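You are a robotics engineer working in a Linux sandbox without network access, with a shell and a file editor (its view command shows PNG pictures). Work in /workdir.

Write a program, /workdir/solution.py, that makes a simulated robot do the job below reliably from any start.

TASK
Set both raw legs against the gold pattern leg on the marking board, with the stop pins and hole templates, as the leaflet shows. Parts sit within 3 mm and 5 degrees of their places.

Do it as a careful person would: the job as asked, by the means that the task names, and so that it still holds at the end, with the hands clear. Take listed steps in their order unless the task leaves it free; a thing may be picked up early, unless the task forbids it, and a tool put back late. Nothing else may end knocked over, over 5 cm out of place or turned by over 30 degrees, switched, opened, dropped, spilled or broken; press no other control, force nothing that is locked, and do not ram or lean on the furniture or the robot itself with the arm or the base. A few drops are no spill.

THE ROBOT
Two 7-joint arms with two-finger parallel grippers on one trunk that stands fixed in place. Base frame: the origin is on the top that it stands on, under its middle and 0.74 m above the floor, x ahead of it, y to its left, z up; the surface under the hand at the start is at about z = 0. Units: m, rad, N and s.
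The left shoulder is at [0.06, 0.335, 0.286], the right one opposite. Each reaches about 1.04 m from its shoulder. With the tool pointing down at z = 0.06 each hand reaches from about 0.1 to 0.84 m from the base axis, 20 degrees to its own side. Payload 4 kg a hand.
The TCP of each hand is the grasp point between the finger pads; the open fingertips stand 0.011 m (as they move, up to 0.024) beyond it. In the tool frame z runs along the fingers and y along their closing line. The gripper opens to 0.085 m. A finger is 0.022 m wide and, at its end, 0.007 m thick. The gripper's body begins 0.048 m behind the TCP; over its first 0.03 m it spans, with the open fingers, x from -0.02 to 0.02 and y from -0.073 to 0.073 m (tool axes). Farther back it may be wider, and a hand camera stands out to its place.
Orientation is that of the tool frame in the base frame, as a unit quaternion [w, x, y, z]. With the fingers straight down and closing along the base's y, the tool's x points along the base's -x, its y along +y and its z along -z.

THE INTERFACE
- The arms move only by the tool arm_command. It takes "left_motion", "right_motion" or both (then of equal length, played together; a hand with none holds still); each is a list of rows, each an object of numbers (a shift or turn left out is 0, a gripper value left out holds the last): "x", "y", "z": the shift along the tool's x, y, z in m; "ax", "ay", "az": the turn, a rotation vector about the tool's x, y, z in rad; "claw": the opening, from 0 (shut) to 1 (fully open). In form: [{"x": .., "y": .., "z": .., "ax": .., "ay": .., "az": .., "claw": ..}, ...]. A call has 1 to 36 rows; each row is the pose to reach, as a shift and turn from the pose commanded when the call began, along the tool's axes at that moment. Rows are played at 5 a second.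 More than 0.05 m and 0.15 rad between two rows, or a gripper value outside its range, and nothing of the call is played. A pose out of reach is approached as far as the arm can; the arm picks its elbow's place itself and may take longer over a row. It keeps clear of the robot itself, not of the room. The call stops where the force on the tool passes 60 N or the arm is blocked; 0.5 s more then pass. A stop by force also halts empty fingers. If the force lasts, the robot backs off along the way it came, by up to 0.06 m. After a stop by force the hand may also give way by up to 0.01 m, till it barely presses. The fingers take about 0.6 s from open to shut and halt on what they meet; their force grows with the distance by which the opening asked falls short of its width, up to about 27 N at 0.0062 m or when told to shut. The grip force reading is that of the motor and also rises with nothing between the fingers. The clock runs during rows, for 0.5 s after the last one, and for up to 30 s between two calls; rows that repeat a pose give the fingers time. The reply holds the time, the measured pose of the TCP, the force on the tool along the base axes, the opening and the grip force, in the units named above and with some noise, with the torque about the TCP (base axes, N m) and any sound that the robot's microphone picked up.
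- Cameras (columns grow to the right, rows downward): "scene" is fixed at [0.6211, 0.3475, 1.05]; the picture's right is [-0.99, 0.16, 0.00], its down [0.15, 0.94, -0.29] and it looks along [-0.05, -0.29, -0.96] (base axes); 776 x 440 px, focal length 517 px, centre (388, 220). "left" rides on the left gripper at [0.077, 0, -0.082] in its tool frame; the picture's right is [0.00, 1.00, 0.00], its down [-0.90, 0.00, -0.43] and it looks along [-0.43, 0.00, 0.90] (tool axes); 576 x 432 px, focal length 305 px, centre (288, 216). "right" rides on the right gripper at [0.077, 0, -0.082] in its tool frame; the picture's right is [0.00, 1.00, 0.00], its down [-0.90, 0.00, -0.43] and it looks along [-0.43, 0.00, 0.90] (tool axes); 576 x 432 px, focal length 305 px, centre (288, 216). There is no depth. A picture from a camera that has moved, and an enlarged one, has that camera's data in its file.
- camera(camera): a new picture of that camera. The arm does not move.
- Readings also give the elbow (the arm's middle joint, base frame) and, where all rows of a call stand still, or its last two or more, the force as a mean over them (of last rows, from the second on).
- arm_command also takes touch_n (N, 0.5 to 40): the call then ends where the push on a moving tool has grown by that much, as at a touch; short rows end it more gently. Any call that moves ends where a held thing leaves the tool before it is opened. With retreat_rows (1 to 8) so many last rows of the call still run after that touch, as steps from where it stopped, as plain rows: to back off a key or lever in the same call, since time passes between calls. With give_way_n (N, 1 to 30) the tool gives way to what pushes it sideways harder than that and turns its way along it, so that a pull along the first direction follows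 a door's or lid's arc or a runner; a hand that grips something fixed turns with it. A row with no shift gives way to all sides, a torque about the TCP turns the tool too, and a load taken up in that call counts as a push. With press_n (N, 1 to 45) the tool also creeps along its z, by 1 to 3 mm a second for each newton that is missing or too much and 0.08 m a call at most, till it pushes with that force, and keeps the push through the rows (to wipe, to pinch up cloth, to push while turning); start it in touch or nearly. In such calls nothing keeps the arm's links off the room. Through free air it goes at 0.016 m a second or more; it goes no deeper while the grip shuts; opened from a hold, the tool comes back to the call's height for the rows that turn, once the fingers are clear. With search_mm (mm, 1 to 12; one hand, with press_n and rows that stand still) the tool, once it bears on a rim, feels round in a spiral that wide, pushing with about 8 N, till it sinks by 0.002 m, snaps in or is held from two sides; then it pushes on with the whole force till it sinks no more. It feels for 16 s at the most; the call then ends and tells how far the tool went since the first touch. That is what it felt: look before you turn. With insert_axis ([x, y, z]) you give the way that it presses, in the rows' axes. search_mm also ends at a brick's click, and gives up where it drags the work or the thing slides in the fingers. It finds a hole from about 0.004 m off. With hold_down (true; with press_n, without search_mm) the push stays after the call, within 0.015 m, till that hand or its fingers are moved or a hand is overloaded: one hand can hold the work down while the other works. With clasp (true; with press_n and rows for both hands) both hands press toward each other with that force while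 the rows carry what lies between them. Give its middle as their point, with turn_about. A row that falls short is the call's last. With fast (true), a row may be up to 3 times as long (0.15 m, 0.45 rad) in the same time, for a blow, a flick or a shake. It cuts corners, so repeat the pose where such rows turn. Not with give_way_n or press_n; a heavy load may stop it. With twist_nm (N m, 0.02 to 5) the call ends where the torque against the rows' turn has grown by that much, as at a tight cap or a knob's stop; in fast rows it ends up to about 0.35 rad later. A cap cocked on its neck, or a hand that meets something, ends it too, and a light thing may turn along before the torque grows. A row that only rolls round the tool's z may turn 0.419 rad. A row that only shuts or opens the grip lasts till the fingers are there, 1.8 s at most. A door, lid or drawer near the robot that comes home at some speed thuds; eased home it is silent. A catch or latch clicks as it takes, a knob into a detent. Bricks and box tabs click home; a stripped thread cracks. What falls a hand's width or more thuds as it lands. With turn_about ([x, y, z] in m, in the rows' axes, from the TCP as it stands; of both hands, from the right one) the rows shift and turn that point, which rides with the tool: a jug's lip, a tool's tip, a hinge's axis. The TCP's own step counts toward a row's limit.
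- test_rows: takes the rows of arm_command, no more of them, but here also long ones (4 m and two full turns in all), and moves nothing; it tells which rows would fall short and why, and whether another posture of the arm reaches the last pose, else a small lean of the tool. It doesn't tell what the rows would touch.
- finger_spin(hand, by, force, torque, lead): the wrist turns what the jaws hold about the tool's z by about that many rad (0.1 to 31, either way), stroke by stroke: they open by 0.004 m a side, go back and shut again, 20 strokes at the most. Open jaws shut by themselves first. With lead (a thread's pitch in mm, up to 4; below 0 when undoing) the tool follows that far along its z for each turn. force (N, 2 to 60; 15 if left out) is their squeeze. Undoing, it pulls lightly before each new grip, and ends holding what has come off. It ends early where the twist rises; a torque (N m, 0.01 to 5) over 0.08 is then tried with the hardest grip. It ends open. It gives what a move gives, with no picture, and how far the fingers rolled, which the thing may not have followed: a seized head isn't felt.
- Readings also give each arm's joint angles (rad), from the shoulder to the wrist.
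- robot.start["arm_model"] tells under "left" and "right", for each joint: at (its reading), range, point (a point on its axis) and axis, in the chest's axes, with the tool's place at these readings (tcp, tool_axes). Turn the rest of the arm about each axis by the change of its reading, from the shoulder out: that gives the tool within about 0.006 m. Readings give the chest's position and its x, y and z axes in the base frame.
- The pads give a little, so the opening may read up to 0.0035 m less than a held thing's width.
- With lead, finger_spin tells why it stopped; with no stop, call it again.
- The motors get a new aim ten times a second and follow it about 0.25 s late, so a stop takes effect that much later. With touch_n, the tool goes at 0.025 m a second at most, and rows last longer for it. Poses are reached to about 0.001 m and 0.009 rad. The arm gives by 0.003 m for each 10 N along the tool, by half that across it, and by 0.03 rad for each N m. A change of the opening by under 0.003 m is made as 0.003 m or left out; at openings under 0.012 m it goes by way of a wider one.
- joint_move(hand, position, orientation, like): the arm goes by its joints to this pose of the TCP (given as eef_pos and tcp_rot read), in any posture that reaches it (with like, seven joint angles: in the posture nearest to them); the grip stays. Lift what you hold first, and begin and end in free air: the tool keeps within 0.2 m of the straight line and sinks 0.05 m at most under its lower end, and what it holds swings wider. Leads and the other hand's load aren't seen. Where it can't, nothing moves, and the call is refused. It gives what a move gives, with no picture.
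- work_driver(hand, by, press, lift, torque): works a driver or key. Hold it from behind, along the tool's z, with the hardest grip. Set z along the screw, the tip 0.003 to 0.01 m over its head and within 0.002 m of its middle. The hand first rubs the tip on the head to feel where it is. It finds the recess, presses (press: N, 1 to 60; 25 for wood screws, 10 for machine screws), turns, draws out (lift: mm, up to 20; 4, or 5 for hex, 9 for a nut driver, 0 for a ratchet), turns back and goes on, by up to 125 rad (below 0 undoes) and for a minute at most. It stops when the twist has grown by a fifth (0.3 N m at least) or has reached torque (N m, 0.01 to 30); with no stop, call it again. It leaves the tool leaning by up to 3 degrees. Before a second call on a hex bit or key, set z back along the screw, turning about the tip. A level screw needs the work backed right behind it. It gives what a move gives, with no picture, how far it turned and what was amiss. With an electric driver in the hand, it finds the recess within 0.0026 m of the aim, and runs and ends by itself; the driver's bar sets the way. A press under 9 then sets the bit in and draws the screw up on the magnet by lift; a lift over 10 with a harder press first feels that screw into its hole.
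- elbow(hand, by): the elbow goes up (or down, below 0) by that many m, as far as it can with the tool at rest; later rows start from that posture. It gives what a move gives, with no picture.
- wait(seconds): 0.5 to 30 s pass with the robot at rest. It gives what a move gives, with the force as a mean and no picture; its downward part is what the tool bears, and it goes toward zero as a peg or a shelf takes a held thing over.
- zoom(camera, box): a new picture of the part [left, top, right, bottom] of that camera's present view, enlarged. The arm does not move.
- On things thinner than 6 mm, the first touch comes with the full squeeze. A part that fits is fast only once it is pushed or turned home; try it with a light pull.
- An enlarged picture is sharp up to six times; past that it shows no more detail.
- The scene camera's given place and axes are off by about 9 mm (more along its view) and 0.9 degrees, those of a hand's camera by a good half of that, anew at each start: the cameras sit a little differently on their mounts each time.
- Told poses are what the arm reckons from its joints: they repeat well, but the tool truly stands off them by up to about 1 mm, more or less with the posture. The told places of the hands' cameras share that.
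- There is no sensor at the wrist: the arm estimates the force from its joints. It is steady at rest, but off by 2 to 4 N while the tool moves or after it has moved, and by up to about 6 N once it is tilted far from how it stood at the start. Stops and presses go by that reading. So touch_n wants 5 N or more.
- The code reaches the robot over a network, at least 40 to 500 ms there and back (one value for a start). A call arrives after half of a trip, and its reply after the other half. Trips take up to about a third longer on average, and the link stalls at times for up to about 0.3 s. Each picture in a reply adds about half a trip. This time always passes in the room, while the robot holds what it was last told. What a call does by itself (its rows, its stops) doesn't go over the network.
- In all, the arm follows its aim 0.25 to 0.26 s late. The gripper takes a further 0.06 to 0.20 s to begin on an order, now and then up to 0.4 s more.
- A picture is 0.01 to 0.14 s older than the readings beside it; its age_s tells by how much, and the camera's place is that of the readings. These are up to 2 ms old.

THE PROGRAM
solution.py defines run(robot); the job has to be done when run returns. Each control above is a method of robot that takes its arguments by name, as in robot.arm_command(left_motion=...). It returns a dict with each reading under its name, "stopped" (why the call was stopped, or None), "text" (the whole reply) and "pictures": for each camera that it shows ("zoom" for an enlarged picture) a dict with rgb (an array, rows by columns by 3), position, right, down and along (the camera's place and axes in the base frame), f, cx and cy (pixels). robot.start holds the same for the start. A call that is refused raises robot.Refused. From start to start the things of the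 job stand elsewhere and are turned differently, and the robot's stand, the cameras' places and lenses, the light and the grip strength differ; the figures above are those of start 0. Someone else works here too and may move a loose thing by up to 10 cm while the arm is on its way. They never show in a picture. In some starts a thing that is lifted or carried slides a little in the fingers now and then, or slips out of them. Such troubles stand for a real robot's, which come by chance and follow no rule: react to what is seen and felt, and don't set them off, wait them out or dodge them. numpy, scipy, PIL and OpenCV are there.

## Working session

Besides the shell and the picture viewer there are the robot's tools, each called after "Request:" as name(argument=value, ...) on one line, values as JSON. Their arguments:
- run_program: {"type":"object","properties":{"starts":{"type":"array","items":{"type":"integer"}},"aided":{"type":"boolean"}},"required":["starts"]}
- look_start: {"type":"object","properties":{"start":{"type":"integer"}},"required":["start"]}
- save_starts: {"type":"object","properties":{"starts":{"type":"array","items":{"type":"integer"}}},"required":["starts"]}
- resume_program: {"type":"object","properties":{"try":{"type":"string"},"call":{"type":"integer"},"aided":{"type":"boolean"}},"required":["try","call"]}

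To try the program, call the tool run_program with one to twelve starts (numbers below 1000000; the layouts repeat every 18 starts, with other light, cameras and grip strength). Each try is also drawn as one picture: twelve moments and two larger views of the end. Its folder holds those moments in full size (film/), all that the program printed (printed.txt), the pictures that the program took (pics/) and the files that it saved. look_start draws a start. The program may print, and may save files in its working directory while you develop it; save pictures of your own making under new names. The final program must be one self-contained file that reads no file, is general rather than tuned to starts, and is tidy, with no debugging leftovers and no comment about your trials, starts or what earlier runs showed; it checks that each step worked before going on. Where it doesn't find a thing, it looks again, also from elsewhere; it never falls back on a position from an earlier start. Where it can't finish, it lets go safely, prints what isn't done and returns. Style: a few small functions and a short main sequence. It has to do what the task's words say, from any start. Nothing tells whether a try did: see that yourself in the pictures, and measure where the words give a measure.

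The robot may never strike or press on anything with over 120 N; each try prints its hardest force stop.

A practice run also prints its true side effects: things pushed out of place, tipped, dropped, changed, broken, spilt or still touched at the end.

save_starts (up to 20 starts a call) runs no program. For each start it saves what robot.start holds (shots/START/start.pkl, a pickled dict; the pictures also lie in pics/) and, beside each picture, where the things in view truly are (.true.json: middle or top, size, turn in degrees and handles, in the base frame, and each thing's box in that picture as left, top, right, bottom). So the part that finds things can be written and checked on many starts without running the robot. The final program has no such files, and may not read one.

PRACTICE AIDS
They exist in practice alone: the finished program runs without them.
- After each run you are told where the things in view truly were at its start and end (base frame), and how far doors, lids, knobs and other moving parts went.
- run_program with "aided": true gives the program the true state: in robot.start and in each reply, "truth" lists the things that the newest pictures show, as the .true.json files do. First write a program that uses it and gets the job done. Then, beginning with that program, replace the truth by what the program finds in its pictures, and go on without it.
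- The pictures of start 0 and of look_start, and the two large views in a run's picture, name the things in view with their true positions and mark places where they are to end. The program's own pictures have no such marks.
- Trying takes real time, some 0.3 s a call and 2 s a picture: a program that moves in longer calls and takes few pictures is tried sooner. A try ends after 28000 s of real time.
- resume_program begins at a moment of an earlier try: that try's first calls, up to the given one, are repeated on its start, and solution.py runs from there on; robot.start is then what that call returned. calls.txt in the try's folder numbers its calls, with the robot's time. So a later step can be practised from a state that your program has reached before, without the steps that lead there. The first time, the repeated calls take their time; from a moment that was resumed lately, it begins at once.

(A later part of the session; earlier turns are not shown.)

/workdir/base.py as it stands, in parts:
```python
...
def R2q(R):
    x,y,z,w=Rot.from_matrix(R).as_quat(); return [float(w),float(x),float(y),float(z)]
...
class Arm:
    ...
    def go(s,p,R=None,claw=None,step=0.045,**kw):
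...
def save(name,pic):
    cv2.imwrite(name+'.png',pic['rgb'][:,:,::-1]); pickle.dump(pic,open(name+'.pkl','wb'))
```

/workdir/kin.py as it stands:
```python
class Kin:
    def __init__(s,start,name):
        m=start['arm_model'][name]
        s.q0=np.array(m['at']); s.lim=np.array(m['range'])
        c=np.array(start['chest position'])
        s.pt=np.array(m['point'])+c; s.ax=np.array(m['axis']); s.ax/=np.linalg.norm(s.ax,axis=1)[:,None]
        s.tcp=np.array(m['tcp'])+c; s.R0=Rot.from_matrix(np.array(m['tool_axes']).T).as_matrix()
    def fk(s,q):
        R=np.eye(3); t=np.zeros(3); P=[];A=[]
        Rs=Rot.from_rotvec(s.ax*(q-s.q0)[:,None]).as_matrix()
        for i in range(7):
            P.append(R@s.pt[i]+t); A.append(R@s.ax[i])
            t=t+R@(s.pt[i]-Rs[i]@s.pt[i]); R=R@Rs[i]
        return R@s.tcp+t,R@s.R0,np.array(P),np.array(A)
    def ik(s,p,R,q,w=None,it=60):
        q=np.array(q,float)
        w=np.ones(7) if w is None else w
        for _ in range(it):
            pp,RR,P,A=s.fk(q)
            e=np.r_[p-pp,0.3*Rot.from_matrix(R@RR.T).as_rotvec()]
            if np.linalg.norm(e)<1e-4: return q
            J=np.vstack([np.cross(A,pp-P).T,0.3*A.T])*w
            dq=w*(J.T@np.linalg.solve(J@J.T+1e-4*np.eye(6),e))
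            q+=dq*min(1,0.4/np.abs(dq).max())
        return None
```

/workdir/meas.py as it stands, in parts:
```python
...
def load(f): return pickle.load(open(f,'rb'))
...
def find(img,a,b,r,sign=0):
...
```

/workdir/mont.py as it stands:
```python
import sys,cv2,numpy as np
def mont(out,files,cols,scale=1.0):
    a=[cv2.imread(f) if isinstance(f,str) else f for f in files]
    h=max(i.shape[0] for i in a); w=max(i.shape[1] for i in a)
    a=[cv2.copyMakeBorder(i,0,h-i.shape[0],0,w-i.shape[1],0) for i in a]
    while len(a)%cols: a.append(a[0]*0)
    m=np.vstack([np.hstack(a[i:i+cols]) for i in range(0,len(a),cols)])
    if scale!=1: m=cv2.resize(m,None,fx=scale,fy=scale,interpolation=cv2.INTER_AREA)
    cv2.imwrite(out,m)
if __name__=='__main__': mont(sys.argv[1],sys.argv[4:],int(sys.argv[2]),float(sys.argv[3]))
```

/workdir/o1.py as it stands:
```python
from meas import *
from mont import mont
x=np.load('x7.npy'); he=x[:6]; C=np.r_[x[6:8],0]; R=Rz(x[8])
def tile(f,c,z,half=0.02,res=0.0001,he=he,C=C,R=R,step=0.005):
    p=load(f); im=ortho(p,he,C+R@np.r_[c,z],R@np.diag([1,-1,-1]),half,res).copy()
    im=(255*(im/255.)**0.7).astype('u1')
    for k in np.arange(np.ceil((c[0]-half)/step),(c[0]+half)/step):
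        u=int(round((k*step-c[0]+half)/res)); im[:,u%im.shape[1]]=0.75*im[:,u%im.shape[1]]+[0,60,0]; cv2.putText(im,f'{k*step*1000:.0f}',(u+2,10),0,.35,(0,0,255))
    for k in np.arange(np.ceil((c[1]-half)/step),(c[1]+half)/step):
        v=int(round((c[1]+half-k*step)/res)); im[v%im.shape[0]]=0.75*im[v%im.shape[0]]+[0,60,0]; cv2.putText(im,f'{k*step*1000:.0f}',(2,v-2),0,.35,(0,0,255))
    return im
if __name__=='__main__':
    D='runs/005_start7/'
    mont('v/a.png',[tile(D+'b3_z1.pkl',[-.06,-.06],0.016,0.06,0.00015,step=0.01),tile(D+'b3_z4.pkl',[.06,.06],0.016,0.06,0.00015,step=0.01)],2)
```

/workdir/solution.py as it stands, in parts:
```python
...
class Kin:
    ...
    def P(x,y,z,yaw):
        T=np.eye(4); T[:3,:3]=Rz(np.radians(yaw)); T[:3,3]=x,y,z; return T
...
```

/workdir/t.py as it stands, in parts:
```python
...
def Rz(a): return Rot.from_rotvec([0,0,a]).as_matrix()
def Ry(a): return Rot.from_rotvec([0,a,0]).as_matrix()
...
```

Request:
run_program(starts=[7], aided=true)

```text
start 7: the program crashed; ended at 6 s after 1 calls; force stops 0; side effects: none; picture: runs/008_start7/film.png
truly, at the start (base frame, m): gold pattern leg middle [0.434, -0.224, 0.089], turned 14.0 degrees; raw leg middle [0.397, 0.175, 0.089], turned -163.0 degrees; stop pin middle [0.25, -0.189, 0.028], turned 111.0 degrees; hole template middle [0.139, -0.434, 0.011], turned 23.0 degrees; raw leg middle [0.4, 0.337, 0.089], turned 89.0 degrees; stop pin middle [0.154, -0.279, 0.028], turned -127.0 degrees; hole template middle [0.304, -0.445, 0.011], turned -24.0 degrees; leaflet middle [0.61, -0.033, 0.133], turned -90.0 degrees
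truly, at the end (base frame, m): gold pattern leg middle [0.434, -0.224, 0.089], turned 14.0 degrees; raw leg middle [0.397, 0.175, 0.089], turned -163.0 degrees; stop pin middle [0.25, -0.189, 0.028], turned 111.0 degrees; hole template middle [0.139, -0.434, 0.011], turned 23.0 degrees; raw leg middle [0.4, 0.337, 0.089], turned 89.0 degrees; stop pin middle [0.154, -0.279, 0.028], turned -127.0 degrees; hole template middle [0.304, -0.445, 0.011], turned -24.0 degrees
jm 6.3 None p [0.35, 0.4997, 0.35] F [1.4, -0.6, 0.1] M [0.25, 0.26, -0.02] gap 0.0852 0.0 q [-0.438, 0.058, 0.101, 1.66, -0.003, 1.424, 0.543] el [0.0798, 0.3459, 0.706] []
Traceback (most recent call last):
  File "solution.py", line 102, in run
    jm('right',np.array([0.32,0.08,0.3]),H)
    ~~^^^^^^^^^^^^^^^^^^^^^^^^^^^^^^^^^^^^^
  File "solution.py", line 69, in jm
    r=robot.joint_move(hand=n,position=[float(v) for v in p],orientation=R2q(R),like=[float(v) for v in best])
                                                                                                        ^^^^
TypeError: 'NoneType' object is not iterable
```

```bash
cd /workdir
cat > aik.py <<'E'
class Chain:
    def __init__(self, start, name):
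        model = start["arm_model"][name]
        points = np.array(model["point"]) + start["chest position"]
        self.shoulder = np.r_[points[0, :2], points[1, 2]]
        self.upper, self.fore = np.linalg.norm(points[[3, 5]] - [self.shoulder, points[3]], axis=1)
        self.tool = np.linalg.norm(np.array(model["tcp"]) - model["point"][5])
        self.limits = np.array(model["range"])
        s = np.sign(model["axis"][0][2])
        self.signs = np.array([s, 1, -s, 1, -s, 1, -s])
    def solve(self, tools, swivel):
        """tools (...,4,4), swivel broadcast"""
        wrist = tools[..., :3, 3] - self.tool * tools[..., :3, 2]
        span = np.linalg.norm(wrist - self.shoulder, axis=-1, keepdims=True)
        line = (wrist - self.shoulder) / span
        side = np.cross([0, 0, 1], line); side/=np.linalg.norm(side,axis=-1,keepdims=True)
        swivel = np.asarray(swivel)[..., None]
        out = np.cos(swivel) * np.cross(line, side) + np.sin(swivel) * side
        c = np.clip((span**2 + self.upper**2 - self.fore**2) / (2 * span * self.upper), -1, 1)
        upper = c * line + np.sqrt(1 - c**2) * out
        elbow = self.shoulder + self.upper * upper
        fore = wrist - elbow; fore/=np.linalg.norm(fore,axis=-1,keepdims=True)
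        hinge = np.cross(out, line)
        A = np.stack([np.cross(hinge, upper), hinge, upper], -1)
        B = np.stack([np.cross(hinge, fore), hinge, fore], -1)
        W = B.swapaxes(-1, -2) @ tools[..., :3, :3] * [-1, -1, 1]
        def zyz(M, k):
            s = np.sign(M[..., 0, 2] if k == 0 else -M[..., 2, 0]) ; s=np.where(s==0,1,s)
            return [np.arctan2(s * M[..., 1, 2], s * M[..., 0, 2]), s * np.arccos(np.clip(M[..., 2, 2], -1, 1)), np.arctan2(s * M[..., 2, 1], -s * M[..., 2, 0])]
        bend = np.arccos(np.clip((upper * fore).sum(-1), -1, 1))
        return np.stack(zyz(A, 2) + [bend] + zyz(W, 0), -1) * self.signs, elbow
E
cat base.py kin.py aik.py > t.py; cat >> t.py <<'E'
np.set_printoptions(precision=3,suppress=True)
d=pickle.load(open('shots/7/start.pkl','rb'))
def T(p,R):
    M=np.eye(4);M[:3,:3]=R;M[:3,3]=p;return M
OUT=np.diag([1.,-1,-1])
for n in ('left','right'):
    k=Kin(d,n); c=Chain(d,n); print(c.shoulder,c.upper,c.fore,c.tool)
    for q in ([0.3,.5,0.2,1.5,0.3,1,0.5],[-.3,-.3,0.1,2,-0.5,.7,-2.5]):
        p,R,_,_=k.fk(np.array(q))
        for sw in (-.3,0,.3):
            qq,e=c.solve(T(p,R),sw); pp,RR,P,_=k.fk(qq); print(qq,pp-p,abs(RR-R).max().round(4),e-P[3])
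H=np.array([[0,0,1.],[1,0,0],[0,1,0]]).T
print(Chain(d,'right').solve(T([.4,.12,.3],H),np.array([-.6,-.3,0,.3]))[0],Chain(d,'right').solve(T([.4,.12,.3],H@Rz(-1.57)),0)[0])
print(Chain(d,'left').solve(T([.4,.17,.55],Rz(np.radians(-90))@Ry(-0.44)@OUT),0)[0])
print(Chain(d,'left').solve(T([.42,.05,.52],Ry(-0.44)@OUT),0)[0])
E
python3 t.py
```

```text
[0.06  0.33  0.286] 0.42082160115659467 0.3144795700836543 0.30950008077543373
[0.509 0.546 0.536 1.496 0.08  0.972 0.672] [ 0.005 -0.002 -0.004] 0.0 [-0.005 -0.004  0.002]
[ 0.174  0.499 -0.     1.496  0.416  1.029  0.406] [-0.001 -0.001 -0.   ] 0.0 [-0.001 -0.005  0.   ]
[-0.16   0.546 -0.536  1.496  0.71   1.153  0.186] [-0.006 -0.     0.003] 0.0001 [ 0.004 -0.006 -0.002]
[-1.112 -0.342 -0.421  1.997 -0.876  0.916 -2.144] [-0.002 -0.005 -0.002] 0.0001 [ 0.006 -0.     0.001]
[-0.445 -0.295 -0.     1.997 -0.575  0.727 -2.431] [ 0.001 -0.001  0.   ] 0.0 [ 0.002 -0.005  0.   ]
[ 0.222 -0.342  0.421  1.997 -0.139  0.627 -2.854] [ 0.005 -0.001  0.002] 0.0 [-0.004 -0.005 -0.001]
[ 0.06  -0.33   0.286] 0.420911023851835 0.31446836088865915 0.30950003231017603
[-0.16   0.546 -0.536  1.495  0.71   1.153  0.186] [-0.006  0.     0.003] 0.0001 [ 0.004  0.006 -0.002]
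[ 0.174  0.499 -0.     1.495  0.416  1.029  0.406] [-0.     0.001 -0.   ] 0.0001 [-0.001  0.005  0.   ]
[0.509 0.546 0.536 1.495 0.08  0.972 0.672] [ 0.005  0.002 -0.003] 0.0001 [-0.005  0.004  0.002]
[ 0.222 -0.342  0.421  1.997 -0.14   0.627 -2.853] [0.005 0.001 0.002] 0.0001 [-0.004  0.005 -0.001]
[-0.445 -0.295  0.     1.997 -0.575  0.727 -2.431] [0.    0.001 0.   ] 0.0001 [0.002 0.005 0.   ]
[-1.112 -0.342 -0.421  1.997 -0.877  0.916 -2.143] [-0.002  0.005 -0.002] 0.0002 [0.006 0.    0.001]
[[-0.158  0.897 -0.806  2.13   1.266 -0.912 -0.061]
 [ 0.08   0.77  -0.438  2.13   1.243 -1.189 -0.165]
 [ 0.392  0.723 -0.     2.13   1.194 -1.462 -0.268]
 [ 0.704  0.77   0.438  2.13   1.116 -1.728 -0.385]] [ 0.392  0.723 -0.     2.13   1.194 -1.462  1.302]
[ 0.083  0.127  0.     1.029 -0.467  1.91   1.313]
[ 0.887  0.149  0.     1.105  0.337  1.597 -0.828]
```

```bash
cd /workdir; cat base.py aik.py > solution.py; cat >> solution.py <<'E'
OUT=np.diag([1.,-1,-1])
def T(p,R):
    M=np.eye(4);M[:3,:3]=R;M[:3,3]=p;return M
def run(robot):
    arms={n:Arm(robot,n) for n in ('left','right')}
    def jm(n,p,R):
        q=Chain(robot.start,n).solve(T(p,R),0)[0]
        r=robot.joint_move(hand=n,position=[float(v) for v in p],orientation=R2q(R),like=[float(v) for v in q])
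        arms[n].p=np.array(p); arms[n].R=R; print(q.round(2),r[n+'_joint angles'],r['time'])
    H=np.array([[0,0,1.],[1,0,0],[0,1,0]]).T; A=arms['right']
    jm('left',np.array([0.35,0.5,0.35]),OUT)
    jm('right',np.array([0.4,0.12,0.3]),H)
    jm('left',np.array([.42,.05,.55]),Ry(-0.44)@OUT)
    for k,yaw in enumerate((0,-90)):
        A.go(A.p,H@Rz(np.radians(yaw)))
        for j,cl in enumerate((1,0.2)):
            A.go(A.p,claw=cl); pic=robot.camera(camera='left')['pictures']['left']; pic['tool']=T(A.p,A.R); save(f'hand{k}{j}',pic)
E
```

```text
(no output)
```

Request:
run_program(starts=[7], aided=true)

```text
start 7: the program ran to its end; ended at 32 s after 13 calls; force stops 0; side effects: none; picture: runs/009_start7/film.png
truly, at the start (base frame, m): gold pattern leg middle [0.434, -0.224, 0.089], turned 14.0 degrees; raw leg middle [0.397, 0.175, 0.089], turned -163.0 degrees; stop pin middle [0.25, -0.189, 0.028], turned 111.0 degrees; hole template middle [0.139, -0.434, 0.011], turned 23.0 degrees; raw leg middle [0.4, 0.337, 0.089], turned 89.0 degrees; stop pin middle [0.154, -0.279, 0.028], turned -127.0 degrees; hole template middle [0.304, -0.445, 0.011], turned -24.0 degrees; leaflet middle [0.61, -0.033, 0.133], turned -90.0 degrees
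truly, at the end (base frame, m): gold pattern leg middle [0.434, -0.224, 0.089], turned 14.0 degrees; raw leg middle [0.397, 0.175, 0.089], turned -163.0 degrees; stop pin middle [0.25, -0.189, 0.028], turned 111.0 degrees; hole template middle [0.139, -0.434, 0.011], turned 23.0 degrees; raw leg middle [0.4, 0.337, 0.089], turned 89.0 degrees; stop pin middle [0.154, -0.279, 0.028], turned -127.0 degrees; leaflet middle [0.61, -0.033, 0.133], turned -90.0 degrees
[-0.53  0.06  0.    1.66 -0.    1.42  0.53] [-0.471, 0.058, 0.068, 1.662, -0.003, 1.422, 0.536] 6.3
[ 0.39  0.72 -0.    2.13  1.19 -1.46 -0.27] [0.353, 0.724, -0.052, 2.131, 1.197, -1.429, -0.257] 16.3
[ 0.89  0.18  0.    0.97  0.34  1.7  -0.79] [0.834, 0.18, -0.07, 0.963, 0.356, 1.702, -0.801] 20.9
```

```bash
cd /workdir; cat > o4.py <<'E'
from o1 import *
D='runs/009_start7/'
ims=[]
for k in (0,1):
  for j in (0,1):
    T=load(D+f'hand{k}{j}.pkl')['tool']; R=T[:3,:3]
    a=R[:,1] if k==0 else R[:,0]
    ims.append(tile(D+f'hand{k}{j}.pkl',[-0.12,0],0,0.16,0.0005,he=np.zeros(6),C=T[:3,3],R=np.c_[R[:,2],a,np.cross(R[:,2],a)],step=0.02)[70:-70])
mont('v/a.png',ims,2)
E
python3 o4.py
```

```text
(no output)
```

View /workdir/v/a.png

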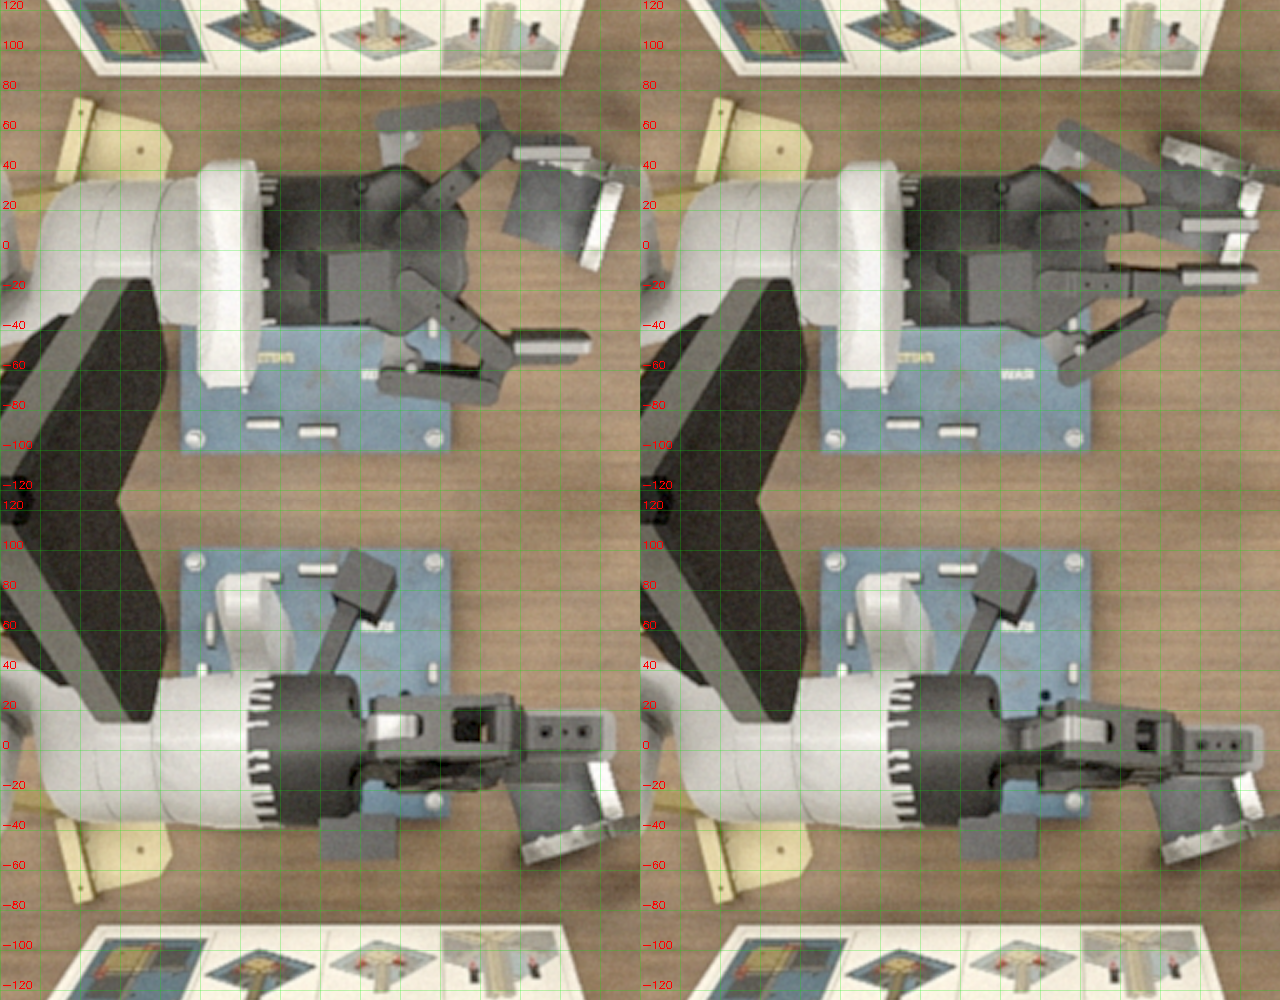

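```bash
cd /workdir
cat > col.py <<'E'
from meas import *
from mont import mont
ims=[]
for s,c in [(0,'left'),(0,'right'),(1,'right'),(4,'right'),(9,'right'),(9,'left'),(12,'left'),(15,'right'),(17,'left')]:
    p=load(f'shots/{s}/start.pkl')['pictures'][c]
    L=np.log(cv2.GaussianBlur(p['rgb'].astype('f4'),(0,0),0.8)+6)
    a=L[...,0]-L[...,1]; b=L[...,1]-L[...,2]
    w=(a>0.12)&(b>0.1)&(a<0.55)&(L[...,1]>3.6)
    wa,wb,wl=np.median(a[w]),np.median(b[w]),np.median(L[...,1][w]); print(s,c,wa,wb,wl,a[w].std(),b[w].std())
    v=np.dstack([128-(b-wb)*250,128+0*(L[...,1]-wl)*100,128+(a-wa)*250]).clip(0,255).astype('u1')
    ims.append(np.vstack([p['rgb'][:330,:,::-1],v[:330]]))
mont('v/a.png',ims,5,0.62)
E
python3 col.py
```

```text
0 left 0.20465899 0.25886607 4.476722 0.022372756 0.04492898
0 right 0.2207632 0.27088165 4.4007325 0.029826596 0.04949641
1 right 0.1338265 0.24125218 4.747288 0.023896033 0.028135613
4 right 0.23913956 0.30605626 4.657229 0.033130083 0.079641834
9 right 0.13449001 0.232409 4.5771766 0.023784012 0.029402703
9 left 0.24327326 0.27120662 4.2922425 0.03312359 0.06317304
12 left 0.25953913 0.3453889 4.442625 0.036020327 0.06562637
15 right 0.24328756 0.2767408 4.7108326 0.037038114 0.073103786
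17 left 0.2552781 0.35232592 4.466322 0.037581313 0.052000068
```

View /workdir/v/a.png

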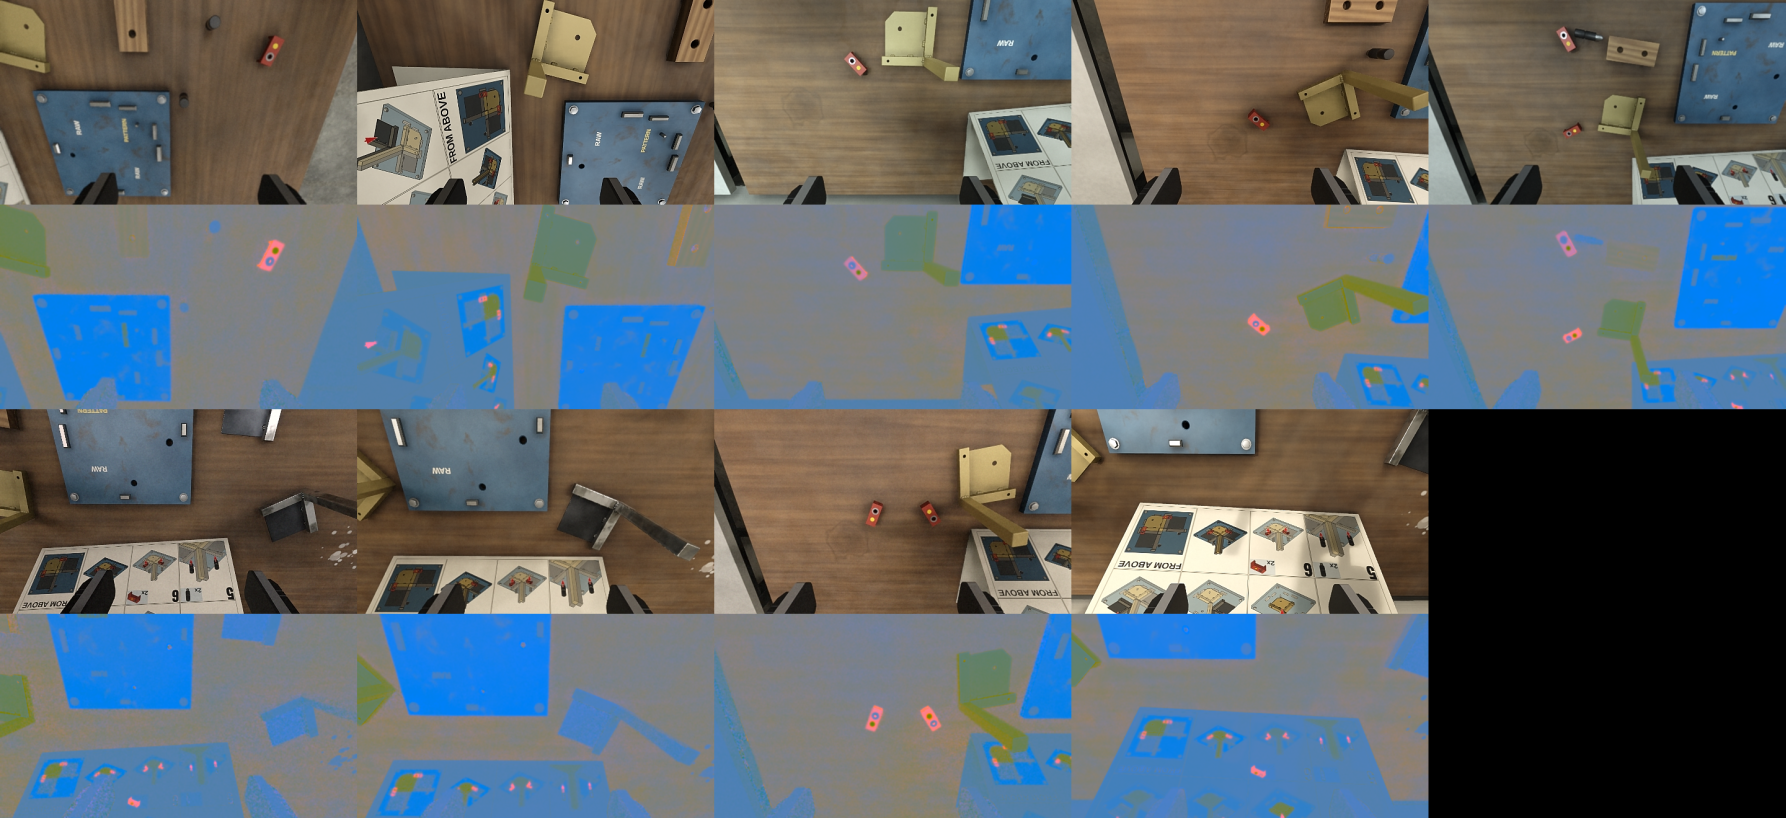

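```bash
mkdir -p /workdir/src; cd /workdir; cat > src/10_geometry.py <<'E'
"""Set the pattern leg, two raw legs, two stop pins and two hole templates on the marking board.

Every thing is known by its shape and is found by fitting that shape to edges in the pictures.
Poses are 4 x 4 matrices in the base frame. Shapes are given in mm, all else in m and rad.
"""
from dataclasses import dataclass
from itertools import product

import cv2
import numpy as np
from numpy.linalg import inv, norm
from scipy.ndimage import gaussian_filter1d
from scipy.sparse.csgraph import dijkstra
from scipy.spatial import ConvexHull
from scipy.spatial.transform import Rotation

MM = 0.001


class Trouble(Exception):
    """A step did not work as planned."""


# ---------------------------------------------------------------- geometry

def pose(position=(0, 0, 0), turn=(0, 0, 0)):
    matrix = np.eye(4)
    matrix[:3, :3] = Rotation.from_rotvec(turn).as_matrix()
    matrix[:3, 3] = position
    return matrix


def spin(x=0.0, y=0.0, z=0.0):
    """A turn by degrees about x, then y, then z."""
    return pose(turn=Rotation.from_euler("xyz", [x, y, z], degrees=True).as_rotvec())


def shifted(poses, shift):
    poses = np.array(poses)
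    poses[..., :3, 3] += shift
    return poses


def raised(poses, height):
    return shifted(poses, (0, 0, height))


def apply(poses, points):
    return np.asarray(points) @ poses[..., :3, :3].swapaxes(-1, -2) + poses[..., None, :3, 3]


def turn_of(matrix):
    return Rotation.from_matrix(matrix[..., :3, :3]).as_rotvec()


def difference(a, b):
    """Distance and angle between two poses."""
    return norm(a[:3, 3] - b[:3, 3]), norm(turn_of(inv(a) @ b))


def between(a, b, step, turn_step):
    """Evenly spaced poses on the straight way from a to b, without a."""
    distance, angle = difference(a, b)
    count = int(max(1, np.ceil(distance / step), np.ceil(angle / turn_step)))
    share = np.arange(1, count + 1)[:, None] / count
    poses = shifted(np.tile(a, (count, 1, 1)), share * (b[:3, 3] - a[:3, 3]))
    poses[:, :3, :3] = a[:3, :3] @ Rotation.from_rotvec(share * turn_of(inv(a) @ b)).as_matrix()
    return poses


def unit(vectors):
    return vectors / np.maximum(norm(vectors, axis=-1, keepdims=True), 1e-12)


def box(x, y, z):
    return np.array(list(product(x, y, z)), float)


def circle(x, y, z, radius, corners=24):
    angle = np.arange(corners) * 2 * np.pi / corners
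    return np.c_[x + radius * np.cos(angle), y + radius * np.sin(angle), np.full(corners, z)]


def lathe(x, y, *profile):
    return np.vstack([circle(x, y, z, radius) for z, radius in profile])


class Shape:
    """Convex pieces and flat round marks, with their edges cut into short bits."""

    def __init__(self, pieces, marks=(), bit=8):
        self.pieces = [piece * MM for piece in pieces]
        self.corners = np.vstack(self.pieces)
        self.middle = (self.corners.min(0) + self.corners.max(0)) / 2
        self.radius = norm(self.corners - self.middle, axis=1).max()
        hulls = [ConvexHull(piece) for piece in self.pieces]
        self.planes = [np.unique(hull.equations.round(7), axis=0) for hull in hulls]
        edges = [edge for hull in hulls for edge in self.edges_of(hull)]
        for ring in (circle(*mark) * MM for mark in marks):
            edges += [(a, b, (0, 0, 1), (0, 0, 1), a) for a, b in zip(ring, np.roll(ring, 1, 0))]
        bits = []
        for a, b, left, right, core in edges:
            count = int(np.ceil(norm(b - a) / (bit * MM)))
            bits += [(a + (b - a) * (i + 0.5) / count, (b - a) / count / 2, left, right, core)
                     for i in range(count)]
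        bits = np.array(bits)
        at, left, right = bits[:, 0], bits[:, 2] * 0.3 * MM, bits[:, 3] * 0.3 * MM
        flush = (self.distance(at + left - right) < 0) | (self.distance(at - left + right) < 0)
        flush &= self.distance(at + left + right) > 0
        self.at, self.half, self.left, self.right, core = bits[~flush].swapaxes(0, 1)
        bend = (self.left * self.right).sum(1)
        self.sharp = (bend < 0.8) | (bend > 0.99999)
        self.inner = 0.6 * self.at + 0.4 * core

    @staticmethod
    def edges_of(hull):
        for i, (triangle, neighbours) in enumerate(zip(hull.simplices, hull.neighbors)):
            for k, j in enumerate(neighbours):
                left, right = hull.equations[[i, j], :3]
                if i < j and left @ right < 0.9999:
                    yield *hull.points[np.delete(triangle, k)], left, right, hull.points.mean(0)

    def distance(self, points):
        """How far the points are outside the shape; never overstated."""
        return np.min([(points @ p[:, :3].T + p[:, 3]).max(-1) for p in self.planes], axis=0)

    def hides(self, points, eye):
        hidden = np.zeros(len(points), bool)
        for planes in self.planes:
            height = points @ planes[:, :3].T + planes[:, 3] + 0.2 * MM
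            slope = (eye - points) @ planes[:, :3].T + 1e-12
            enter = np.where(slope < 0, -height / slope, 0).max(1)
            leave = np.where(slope > 0, -height / slope, 1).min(1)
            hidden |= enter.clip(0, 1) < leave.clip(0, 1)
        return hidden

    def outline(self, eye):
        """The edge bits that show from the eye, which is given in the shape's frame."""
        sight = unit(eye - self.at)
        facing = np.sort([(self.left * sight).sum(1), (self.right * sight).sum(1)], axis=0)
        shown = np.flatnonzero((facing[0] < 0) & (facing[1] > 0) | self.sharp & (facing[0] > 0.2))
        return shown[~self.hides(self.at[shown], eye)]
E
cat > dims.py <<'E'
exec(open('src/10_geometry.py').read())
import pickle,glob
from scipy.optimize import least_squares
from meas import find
np.set_printoptions(precision=2,suppress=True,linewidth=170)
def cam(p,he):
    T=np.eye(4); T[:3,:3]=Rotation.from_matrix(np.array([p['right'],p['down'],p['along']]).T).as_matrix(); T[:3,3]=p['position']
    return T@pose(he[:3],he[3:])
def px(p,X): return X[...,:2]/X[...,2:]*p['f']+[p['cx']-.5,p['cy']-.5]
def rect(x,y,z):
    c=np.array([[x[0],y[0],z],[x[1],y[0],z],[x[1],y[1],z],[x[0],y[1],z]]); return [(c[i],c[(i+1)%4]) for i in range(4)]
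def ring(x,y,z,r):
    c=circle(x,y,z,r,16); return list(zip(c,np.roll(c,1,0)))
def split(E,n=4): return [(a+(b-a)*(i+.15)/n,a+(b-a)*(i+.85)/n) for a,b in E for i in range(n)]
P=dict(hx=0,hy=2.4,hz=-9,rx=2.8,ry=4.4,rz=3,bx=294.5,by=-45.4,byaw=0,bz=16,half=120,hr=5.5,hdz=1,ha=11.5,hb=80,
 s1x0=-95,s1x1=-90,s1y0=-59.5,s1y1=-30.5,s1z=26,s2x0=-102.5,s2x1=-96,s2y0=-13,s2y1=19,s2z=28,s3x0=102,s3x1=108.5,s3y0=-11.5,s3y1=1.5,s3z=28,
 gx=432.3,gy=-224.3,gyaw=244,barz=19.5,platez=2.5,bolt=106.5,wr=8,wz=1.5)
names=list(P); x=np.array([P[k] for k in names],float)
def model(x,eye):
    d=type('d',(),dict(zip(names,x))); B=pose((d.bx*MM,d.by*MM,0),(0,0,d.byaw*MM)); G=pose((d.gx*MM,d.gy*MM,0),(0,0,d.gyaw*MM))
    E=[]; e=apply(inv(B),[eye])[0]/MM
    for (a,b),(a0,b0) in zip(rect((-d.half,d.half),(-d.half,d.half),d.bz),rect((-d.half,d.half),(-d.half,d.half),0)):
        m=(a+b)/2; E+=split([(a0,b0)] if (e[:2]-m[:2])@m[:2]>0 else [(a,b)],8)
    S=split(rect((d.s1x0,d.s1x1),(d.s1y0,d.s1y1),d.s1z)+rect((d.s2x0,d.s2x1),(d.s2y0,d.s2y1),d.s2z)+rect((d.s3x0,d.s3x1),(d.s3y0,d.s3y1),d.s3z),2)+ring(d.ha,d.hb,d.bz-d.hdz,d.hr)
    E+=S+[(a[[1,0,2]],b[[1,0,2]]) for a,b in S]
    for u,v in product((-1,1),(-1,1)): E+=ring(u*d.bolt,v*d.bolt,d.bz+d.wz,d.wr)
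    L=split(rect((-30,48),(-48,-32),d.barz)[:3],3)+split([(np.array([42,-25,d.platez]),np.array([42,26,d.platez]))],3)+ring(36,-40,d.barz,2.5)
    L+=[(a[[1,0,2]],b[[1,0,2]]) for a,b in L]; L+=ring(15,15,d.platez,3.75)
    return np.concatenate([apply(B,np.array(E).reshape(-1,3)*MM),apply(G,np.array(L).reshape(-1,3)*MM)]).reshape(-1,2,3)
pics=[pickle.load(open(f,'rb')) for f in sorted(glob.glob('runs/005_start7/b?_z[0-4].pkl')+glob.glob('runs/005_start7/[gp]?_z0.pkl')+glob.glob('runs/005_start7/[gp]?.pkl'))]
x0=x.copy()
for r in (5,3,2,1.5):
    obs=[]
    def uv(x,p):
        C=cam(p,x[:6]*MM); X=(model(x,p['position'])-C[:3,3])@C[:3,:3]; return px(p,X),X[:,0,2]>0.05
    for p in pics:
        im=cv2.GaussianBlur(p['rgb'].astype('f4'),(0,0),.7); U,fr=uv(x,p); U=U.clip(-1e4,1e4)+np.random.rand(*U.shape)*1e-3; m,n,ok,g=find(im,U[:,0],U[:,1],r); obs.append((m,n,ok&fr&(g>8)))
    def res(x): return np.r_[np.concatenate([((uv(x,p)[0].mean(1)-m)*n).sum(1)[ok] for p,(m,n,ok) in zip(pics,obs)]),(x-x0)*.05,np.full(200,x[10]-120)*5]
    s=least_squares(res,x,loss='cauchy',f_scale=r/5,max_nfev=8); x=s.x
print(len(s.fun),np.median(abs(s.fun)),{k:round(float(v),2) for k,v in zip(names,x)})
E
time python3 dims.py
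```

```text
3392 0.26021047020013066 {'hx': -0.2, 'hy': 2.44, 'hz': -9.6, 'rx': 2.82, 'ry': 4.98, 'rz': 3.56, 'bx': 294.02, 'by': -45.82, 'byaw': -0.31, 'bz': 15.48, 'half': 120.0, 'hr': 5.48, 'hdz': -0.14, 'ha': 12.05, 'hb': 80.39, 's1x0': -93.59, 's1x1': -88.99, 's1y0': -58.59, 's1y1': -30.44, 's1z': 24.48, 's2x0': -101.15, 's2x1': -95.01, 's2y0': -12.66, 's2y1': 19.47, 's2z': 24.59, 's3x0': 102.34, 's3x1': 108.47, 's3y0': -14.6, 's3y1': 1.48, 's3z': 24.6, 'gx': 433.55, 'gy': -224.37, 'gyaw': 245.56, 'barz': 16.45, 'platez': 3.53, 'bolt': 106.44, 'wr': 8.06, 'wz': 2.24}
real	0m31.939s
user	0m34.146s
sys	0m0.154s
```

```bash
cd /workdir; python3 - <<'E'
s=open('dims.py').read()
i=s.index("pics=[pickle")
s=s[:i].replace("barz=19.5,platez=2.5","barz=16,platez=3").replace("s1x0=-95,s1x1=-90,s1y0=-59.5,s1y1=-30.5,s1z=26,s2x0=-102.5,s2x1=-96,s2y0=-13,s2y1=19,s2z=28,s3x0=102,s3x1=108.5,s3y0=-11.5,s3y1=1.5,s3z=28","s1x0=-94,s1x1=-89.5,s1y0=-59,s1y1=-31,s1z=25,s2x0=-101.5,s2x1=-95.5,s2y0=-13,s2y1=19,s2z=25,s3x0=101.5,s3x1=107.5,s3y0=-14.5,s3y1=1.5,s3z=25").replace("gx=432.3,gy=-224.3,gyaw=244","gx=433.2,gy=-224.3,gyaw=245").replace("hdz=1,","hdz=0,").replace("bolt=106.5","bolt=106").replace("wz=1.5","wz=1.8")+'''
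files=sorted(glob.glob('runs/005_start7/b?_z[0-4].pkl')+glob.glob('runs/005_start7/g?_z0.pkl'))
pics=[pickle.load(open(f,'rb')) for f in files]; grp=[f.split('/')[-1][:2] for f in files]; G=sorted(set(grp)); gi=[G.index(g) for g in grp]
n0=len(x); x=np.r_[x,np.zeros(6*len(G))]; x0=x.copy()
def uvs(x):
    M={}; out=[]
    for p,g in zip(pics,gi):
        if g not in M: M[g]=model(x[:n0],p['position'])
        C=cam(p,(x[:6]+x[n0+6*g:n0+6*g+6])*MM); X=(M[g]-C[:3,3])@C[:3,:3]; out.append(px(p,X))
    return out
for r in (4,3,2,1.5):
    obs=[]
    for p,U in zip(pics,uvs(x)):
        im=cv2.GaussianBlur(p['rgb'].astype('f4'),(0,0),.7); m,n,ok,g=find(im,U[:,0],U[:,1],r); obs.append((m,n,ok&(g>10)))
    def res(x): return np.r_[np.concatenate([((U.mean(1)-m)*n).sum(1)[ok] for U,(m,n,ok) in zip(uvs(x),obs)]),(x-x0)[:n0]*.05,x[n0:]*.4,np.full(200,x[10]-120)*5,np.full(100,x[9]-16)*5]
    s=least_squares(res,x,loss='cauchy',f_scale=r/5,max_nfev=8); x=s.x
print(len(s.fun),np.median(abs(s.fun)),{k:round(float(v),2) for k,v in zip(names,x)}); print(G); print(x[n0:].reshape(-1,6))
np.save('x7b.npy',x)
'''
open('dims.py','w').write(s)
E
time python3 dims.py
```

```text
2762 0.09289649975330272 {'hx': -0.05, 'hy': 2.44, 'hz': -11.0, 'rx': 2.61, 'ry': 4.4, 'rz': 4.71, 'bx': 293.42, 'by': -45.48, 'byaw': -1.62, 'bz': 16.0, 'half': 120.0, 'hr': 5.49, 'hdz': 0.74, 'ha': 12.13, 'hb': 80.8, 's1x0': -93.99, 's1x1': -89.44, 's1y0': -58.84, 's1y1': -30.58, 's1z': 24.34, 's2x0': -101.61, 's2x1': -95.46, 's2y0': -12.63, 's2y1': 19.64, 's2z': 24.36, 's3x0': 102.87, 's3x1': 108.97, 's3y0': -14.64, 's3y1': 1.54, 's3z': 24.36, 'gx': 433.23, 'gy': -224.74, 'gyaw': 245.44, 'barz': 16.29, 'platez': 3.3, 'bolt': 106.94, 'wr': 8.1, 'wz': 1.45}
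['b0', 'b1', 'b2', 'b3', 'b4', 'g0', 'g1', 'g2']
[[-0.09  0.06 -0.1  -1.78 -1.05 -0.04]
 [ 0.34 -0.25 -0.14  0.33 -1.81 -0.73]
 [-0.26  0.18 -0.07 -0.07  1.57  1.11]
 [-0.39 -0.35 -0.03 -2.1  -0.33  0.17]
 [ 0.2  -0.02 -0.21  0.4   1.47  1.09]
 [ 0.48  0.2   0.8  -0.16  0.16 -0.06]
 [-0.23  0.17  1.38 -0.22 -0.14 -0.6 ]
 [ 0.03 -0.05 -0.21  0.46  0.43  0.01]]
real	0m23.315s
user	0m26.466s
sys	0m0.060s
```

```bash
cd /workdir; python3 - <<'E'
s=open('dims.py').read()
s=s.replace("glob.glob('runs/005_start7/g?_z0.pkl'))","glob.glob('runs/005_start7/g?_z0.pkl'))+['runs/006_start7/gold_done.pkl','runs/006_start7/gold_done_z0.pkl']")
s=s.replace("wz=1.8)","wz=1.5,ox=-44.5,oy=-44.5,oyaw=0,L=48,pl=42,gh=15,gb=36)")
s=s.replace("def model(x,eye):","def model(x,eye,on=False):").replace("    E=[]; e=","    if on: G=B@pose((d.ox*MM,d.oy*MM,d.bz*MM),(0,0,np.pi+d.oyaw*MM))\n    E=[]; e=")
s=s.replace("model(x[:n0],p['position'])","model(x[:n0],p['position'],G[g]=='go')")
s=s.replace("np.array([42,-25,d.platez]),np.array([42,26,d.platez])","np.array([d.pl,-25,d.platez]),np.array([d.pl,26,d.platez])").replace("ring(15,15,","ring(d.gh,d.gh,").replace("ring(36,-40","ring(d.gb,-40")
s=s.replace("np.full(200,x[10]-120)*5,","")
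s=s.replace("x[n0:]*.4","x[n0:]*.6")
s=s.replace("for r in (4,3,2,1.5):","for r in (6,4,3,2,1.5):")
open('dims2.py','w').write(s)
E
time python3 dims2.py
```

```text
2925 0.11233715593243168 {'hx': -0.15, 'hy': 2.35, 'hz': -9.96, 'rx': 2.75, 'ry': 4.48, 'rz': 3.65, 'bx': 293.56, 'by': -45.62, 'byaw': -0.39, 'bz': 16.0, 'half': 119.59, 'hr': 5.48, 'hdz': 0.76, 'ha': 12.08, 'hb': 80.53, 's1x0': -93.68, 's1x1': -89.13, 's1y0': -58.64, 's1y1': -30.48, 's1z': 24.29, 's2x0': -101.27, 's2x1': -95.14, 's2y0': -12.6, 's2y1': 19.56, 's2z': 24.32, 's3x0': 102.52, 's3x1': 108.61, 's3y0': -14.59, 's3y1': 1.53, 's3z': 24.3, 'gx': 433.16, 'gy': -224.39, 'gyaw': 245.48, 'barz': 16.31, 'platez': 3.22, 'bolt': 106.58, 'wr': 8.08, 'wz': 1.42, 'ox': -44.55, 'oy': -44.21, 'oyaw': 0.05, 'L': 48.0, 'pl': 42.08, 'gh': 15.06, 'gb': 36.14}
['b0', 'b1', 'b2', 'b3', 'b4', 'g0', 'g1', 'g2', 'go']
[[-0.04  0.02  0.06 -1.76 -0.44 -0.03]
 [ 0.31 -0.14  0.12  0.2  -1.25 -0.74]
 [-0.46  0.03  0.03 -0.13  2.25  1.2 ]
 [-0.15 -0.28  0.17 -1.9  -0.19  0.04]
 [-0.08 -0.15 -0.07  0.25  2.11  1.19]
 [ 0.2   0.37 -0.17 -0.1   0.1  -0.03]
 [-0.19  0.05  0.07 -0.05 -0.04 -0.16]
 [ 0.2   0.16 -0.45 -0.    0.33  0.  ]
 [ 0.11  0.    0.04  1.43  0.08  0.04]]
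real	0m38.881s
user	0m43.198s
sys	0m0.052s
```

```bash
cd /workdir
cat > o5.py <<'E'
from o1 import *
import pickle
def t(s,c,ctr,z,half,res,R,step):
    pickle.dump(load(f'shots/{s}/start.pkl')['pictures'][c],open('/tmp/p.pkl','wb'))
    return tile('/tmp/p.pkl',ctr,z,half,res,he=np.zeros(6),C=np.zeros(3),R=R,step=step)
XZ=np.array([[1,0,0],[0,0,1],[0,-1,0.]]).T
mont('v/a.png',[t(17,'scene',[0,0.15],0,0.2,0.0008,XZ,0.04),t(16,'scene',[-0.1,0.4],0,0.5,0.002,XZ,0.1),t(7,'scene',[0,0],0.08,0.2,0.0008,np.eye(3),0.04),
 t(17,'scene',[0.65,0.15],0.296,0.2,0.0008,XZ,0.04),t(12,'scene',[0.4,0],0,0.75,0.003,np.eye(3),0.1),t(5,'scene',[0.5,0],0,0.75,0.003,np.eye(3),0.1)],3)
E
python3 o5.py
```

```text
(no output)
```

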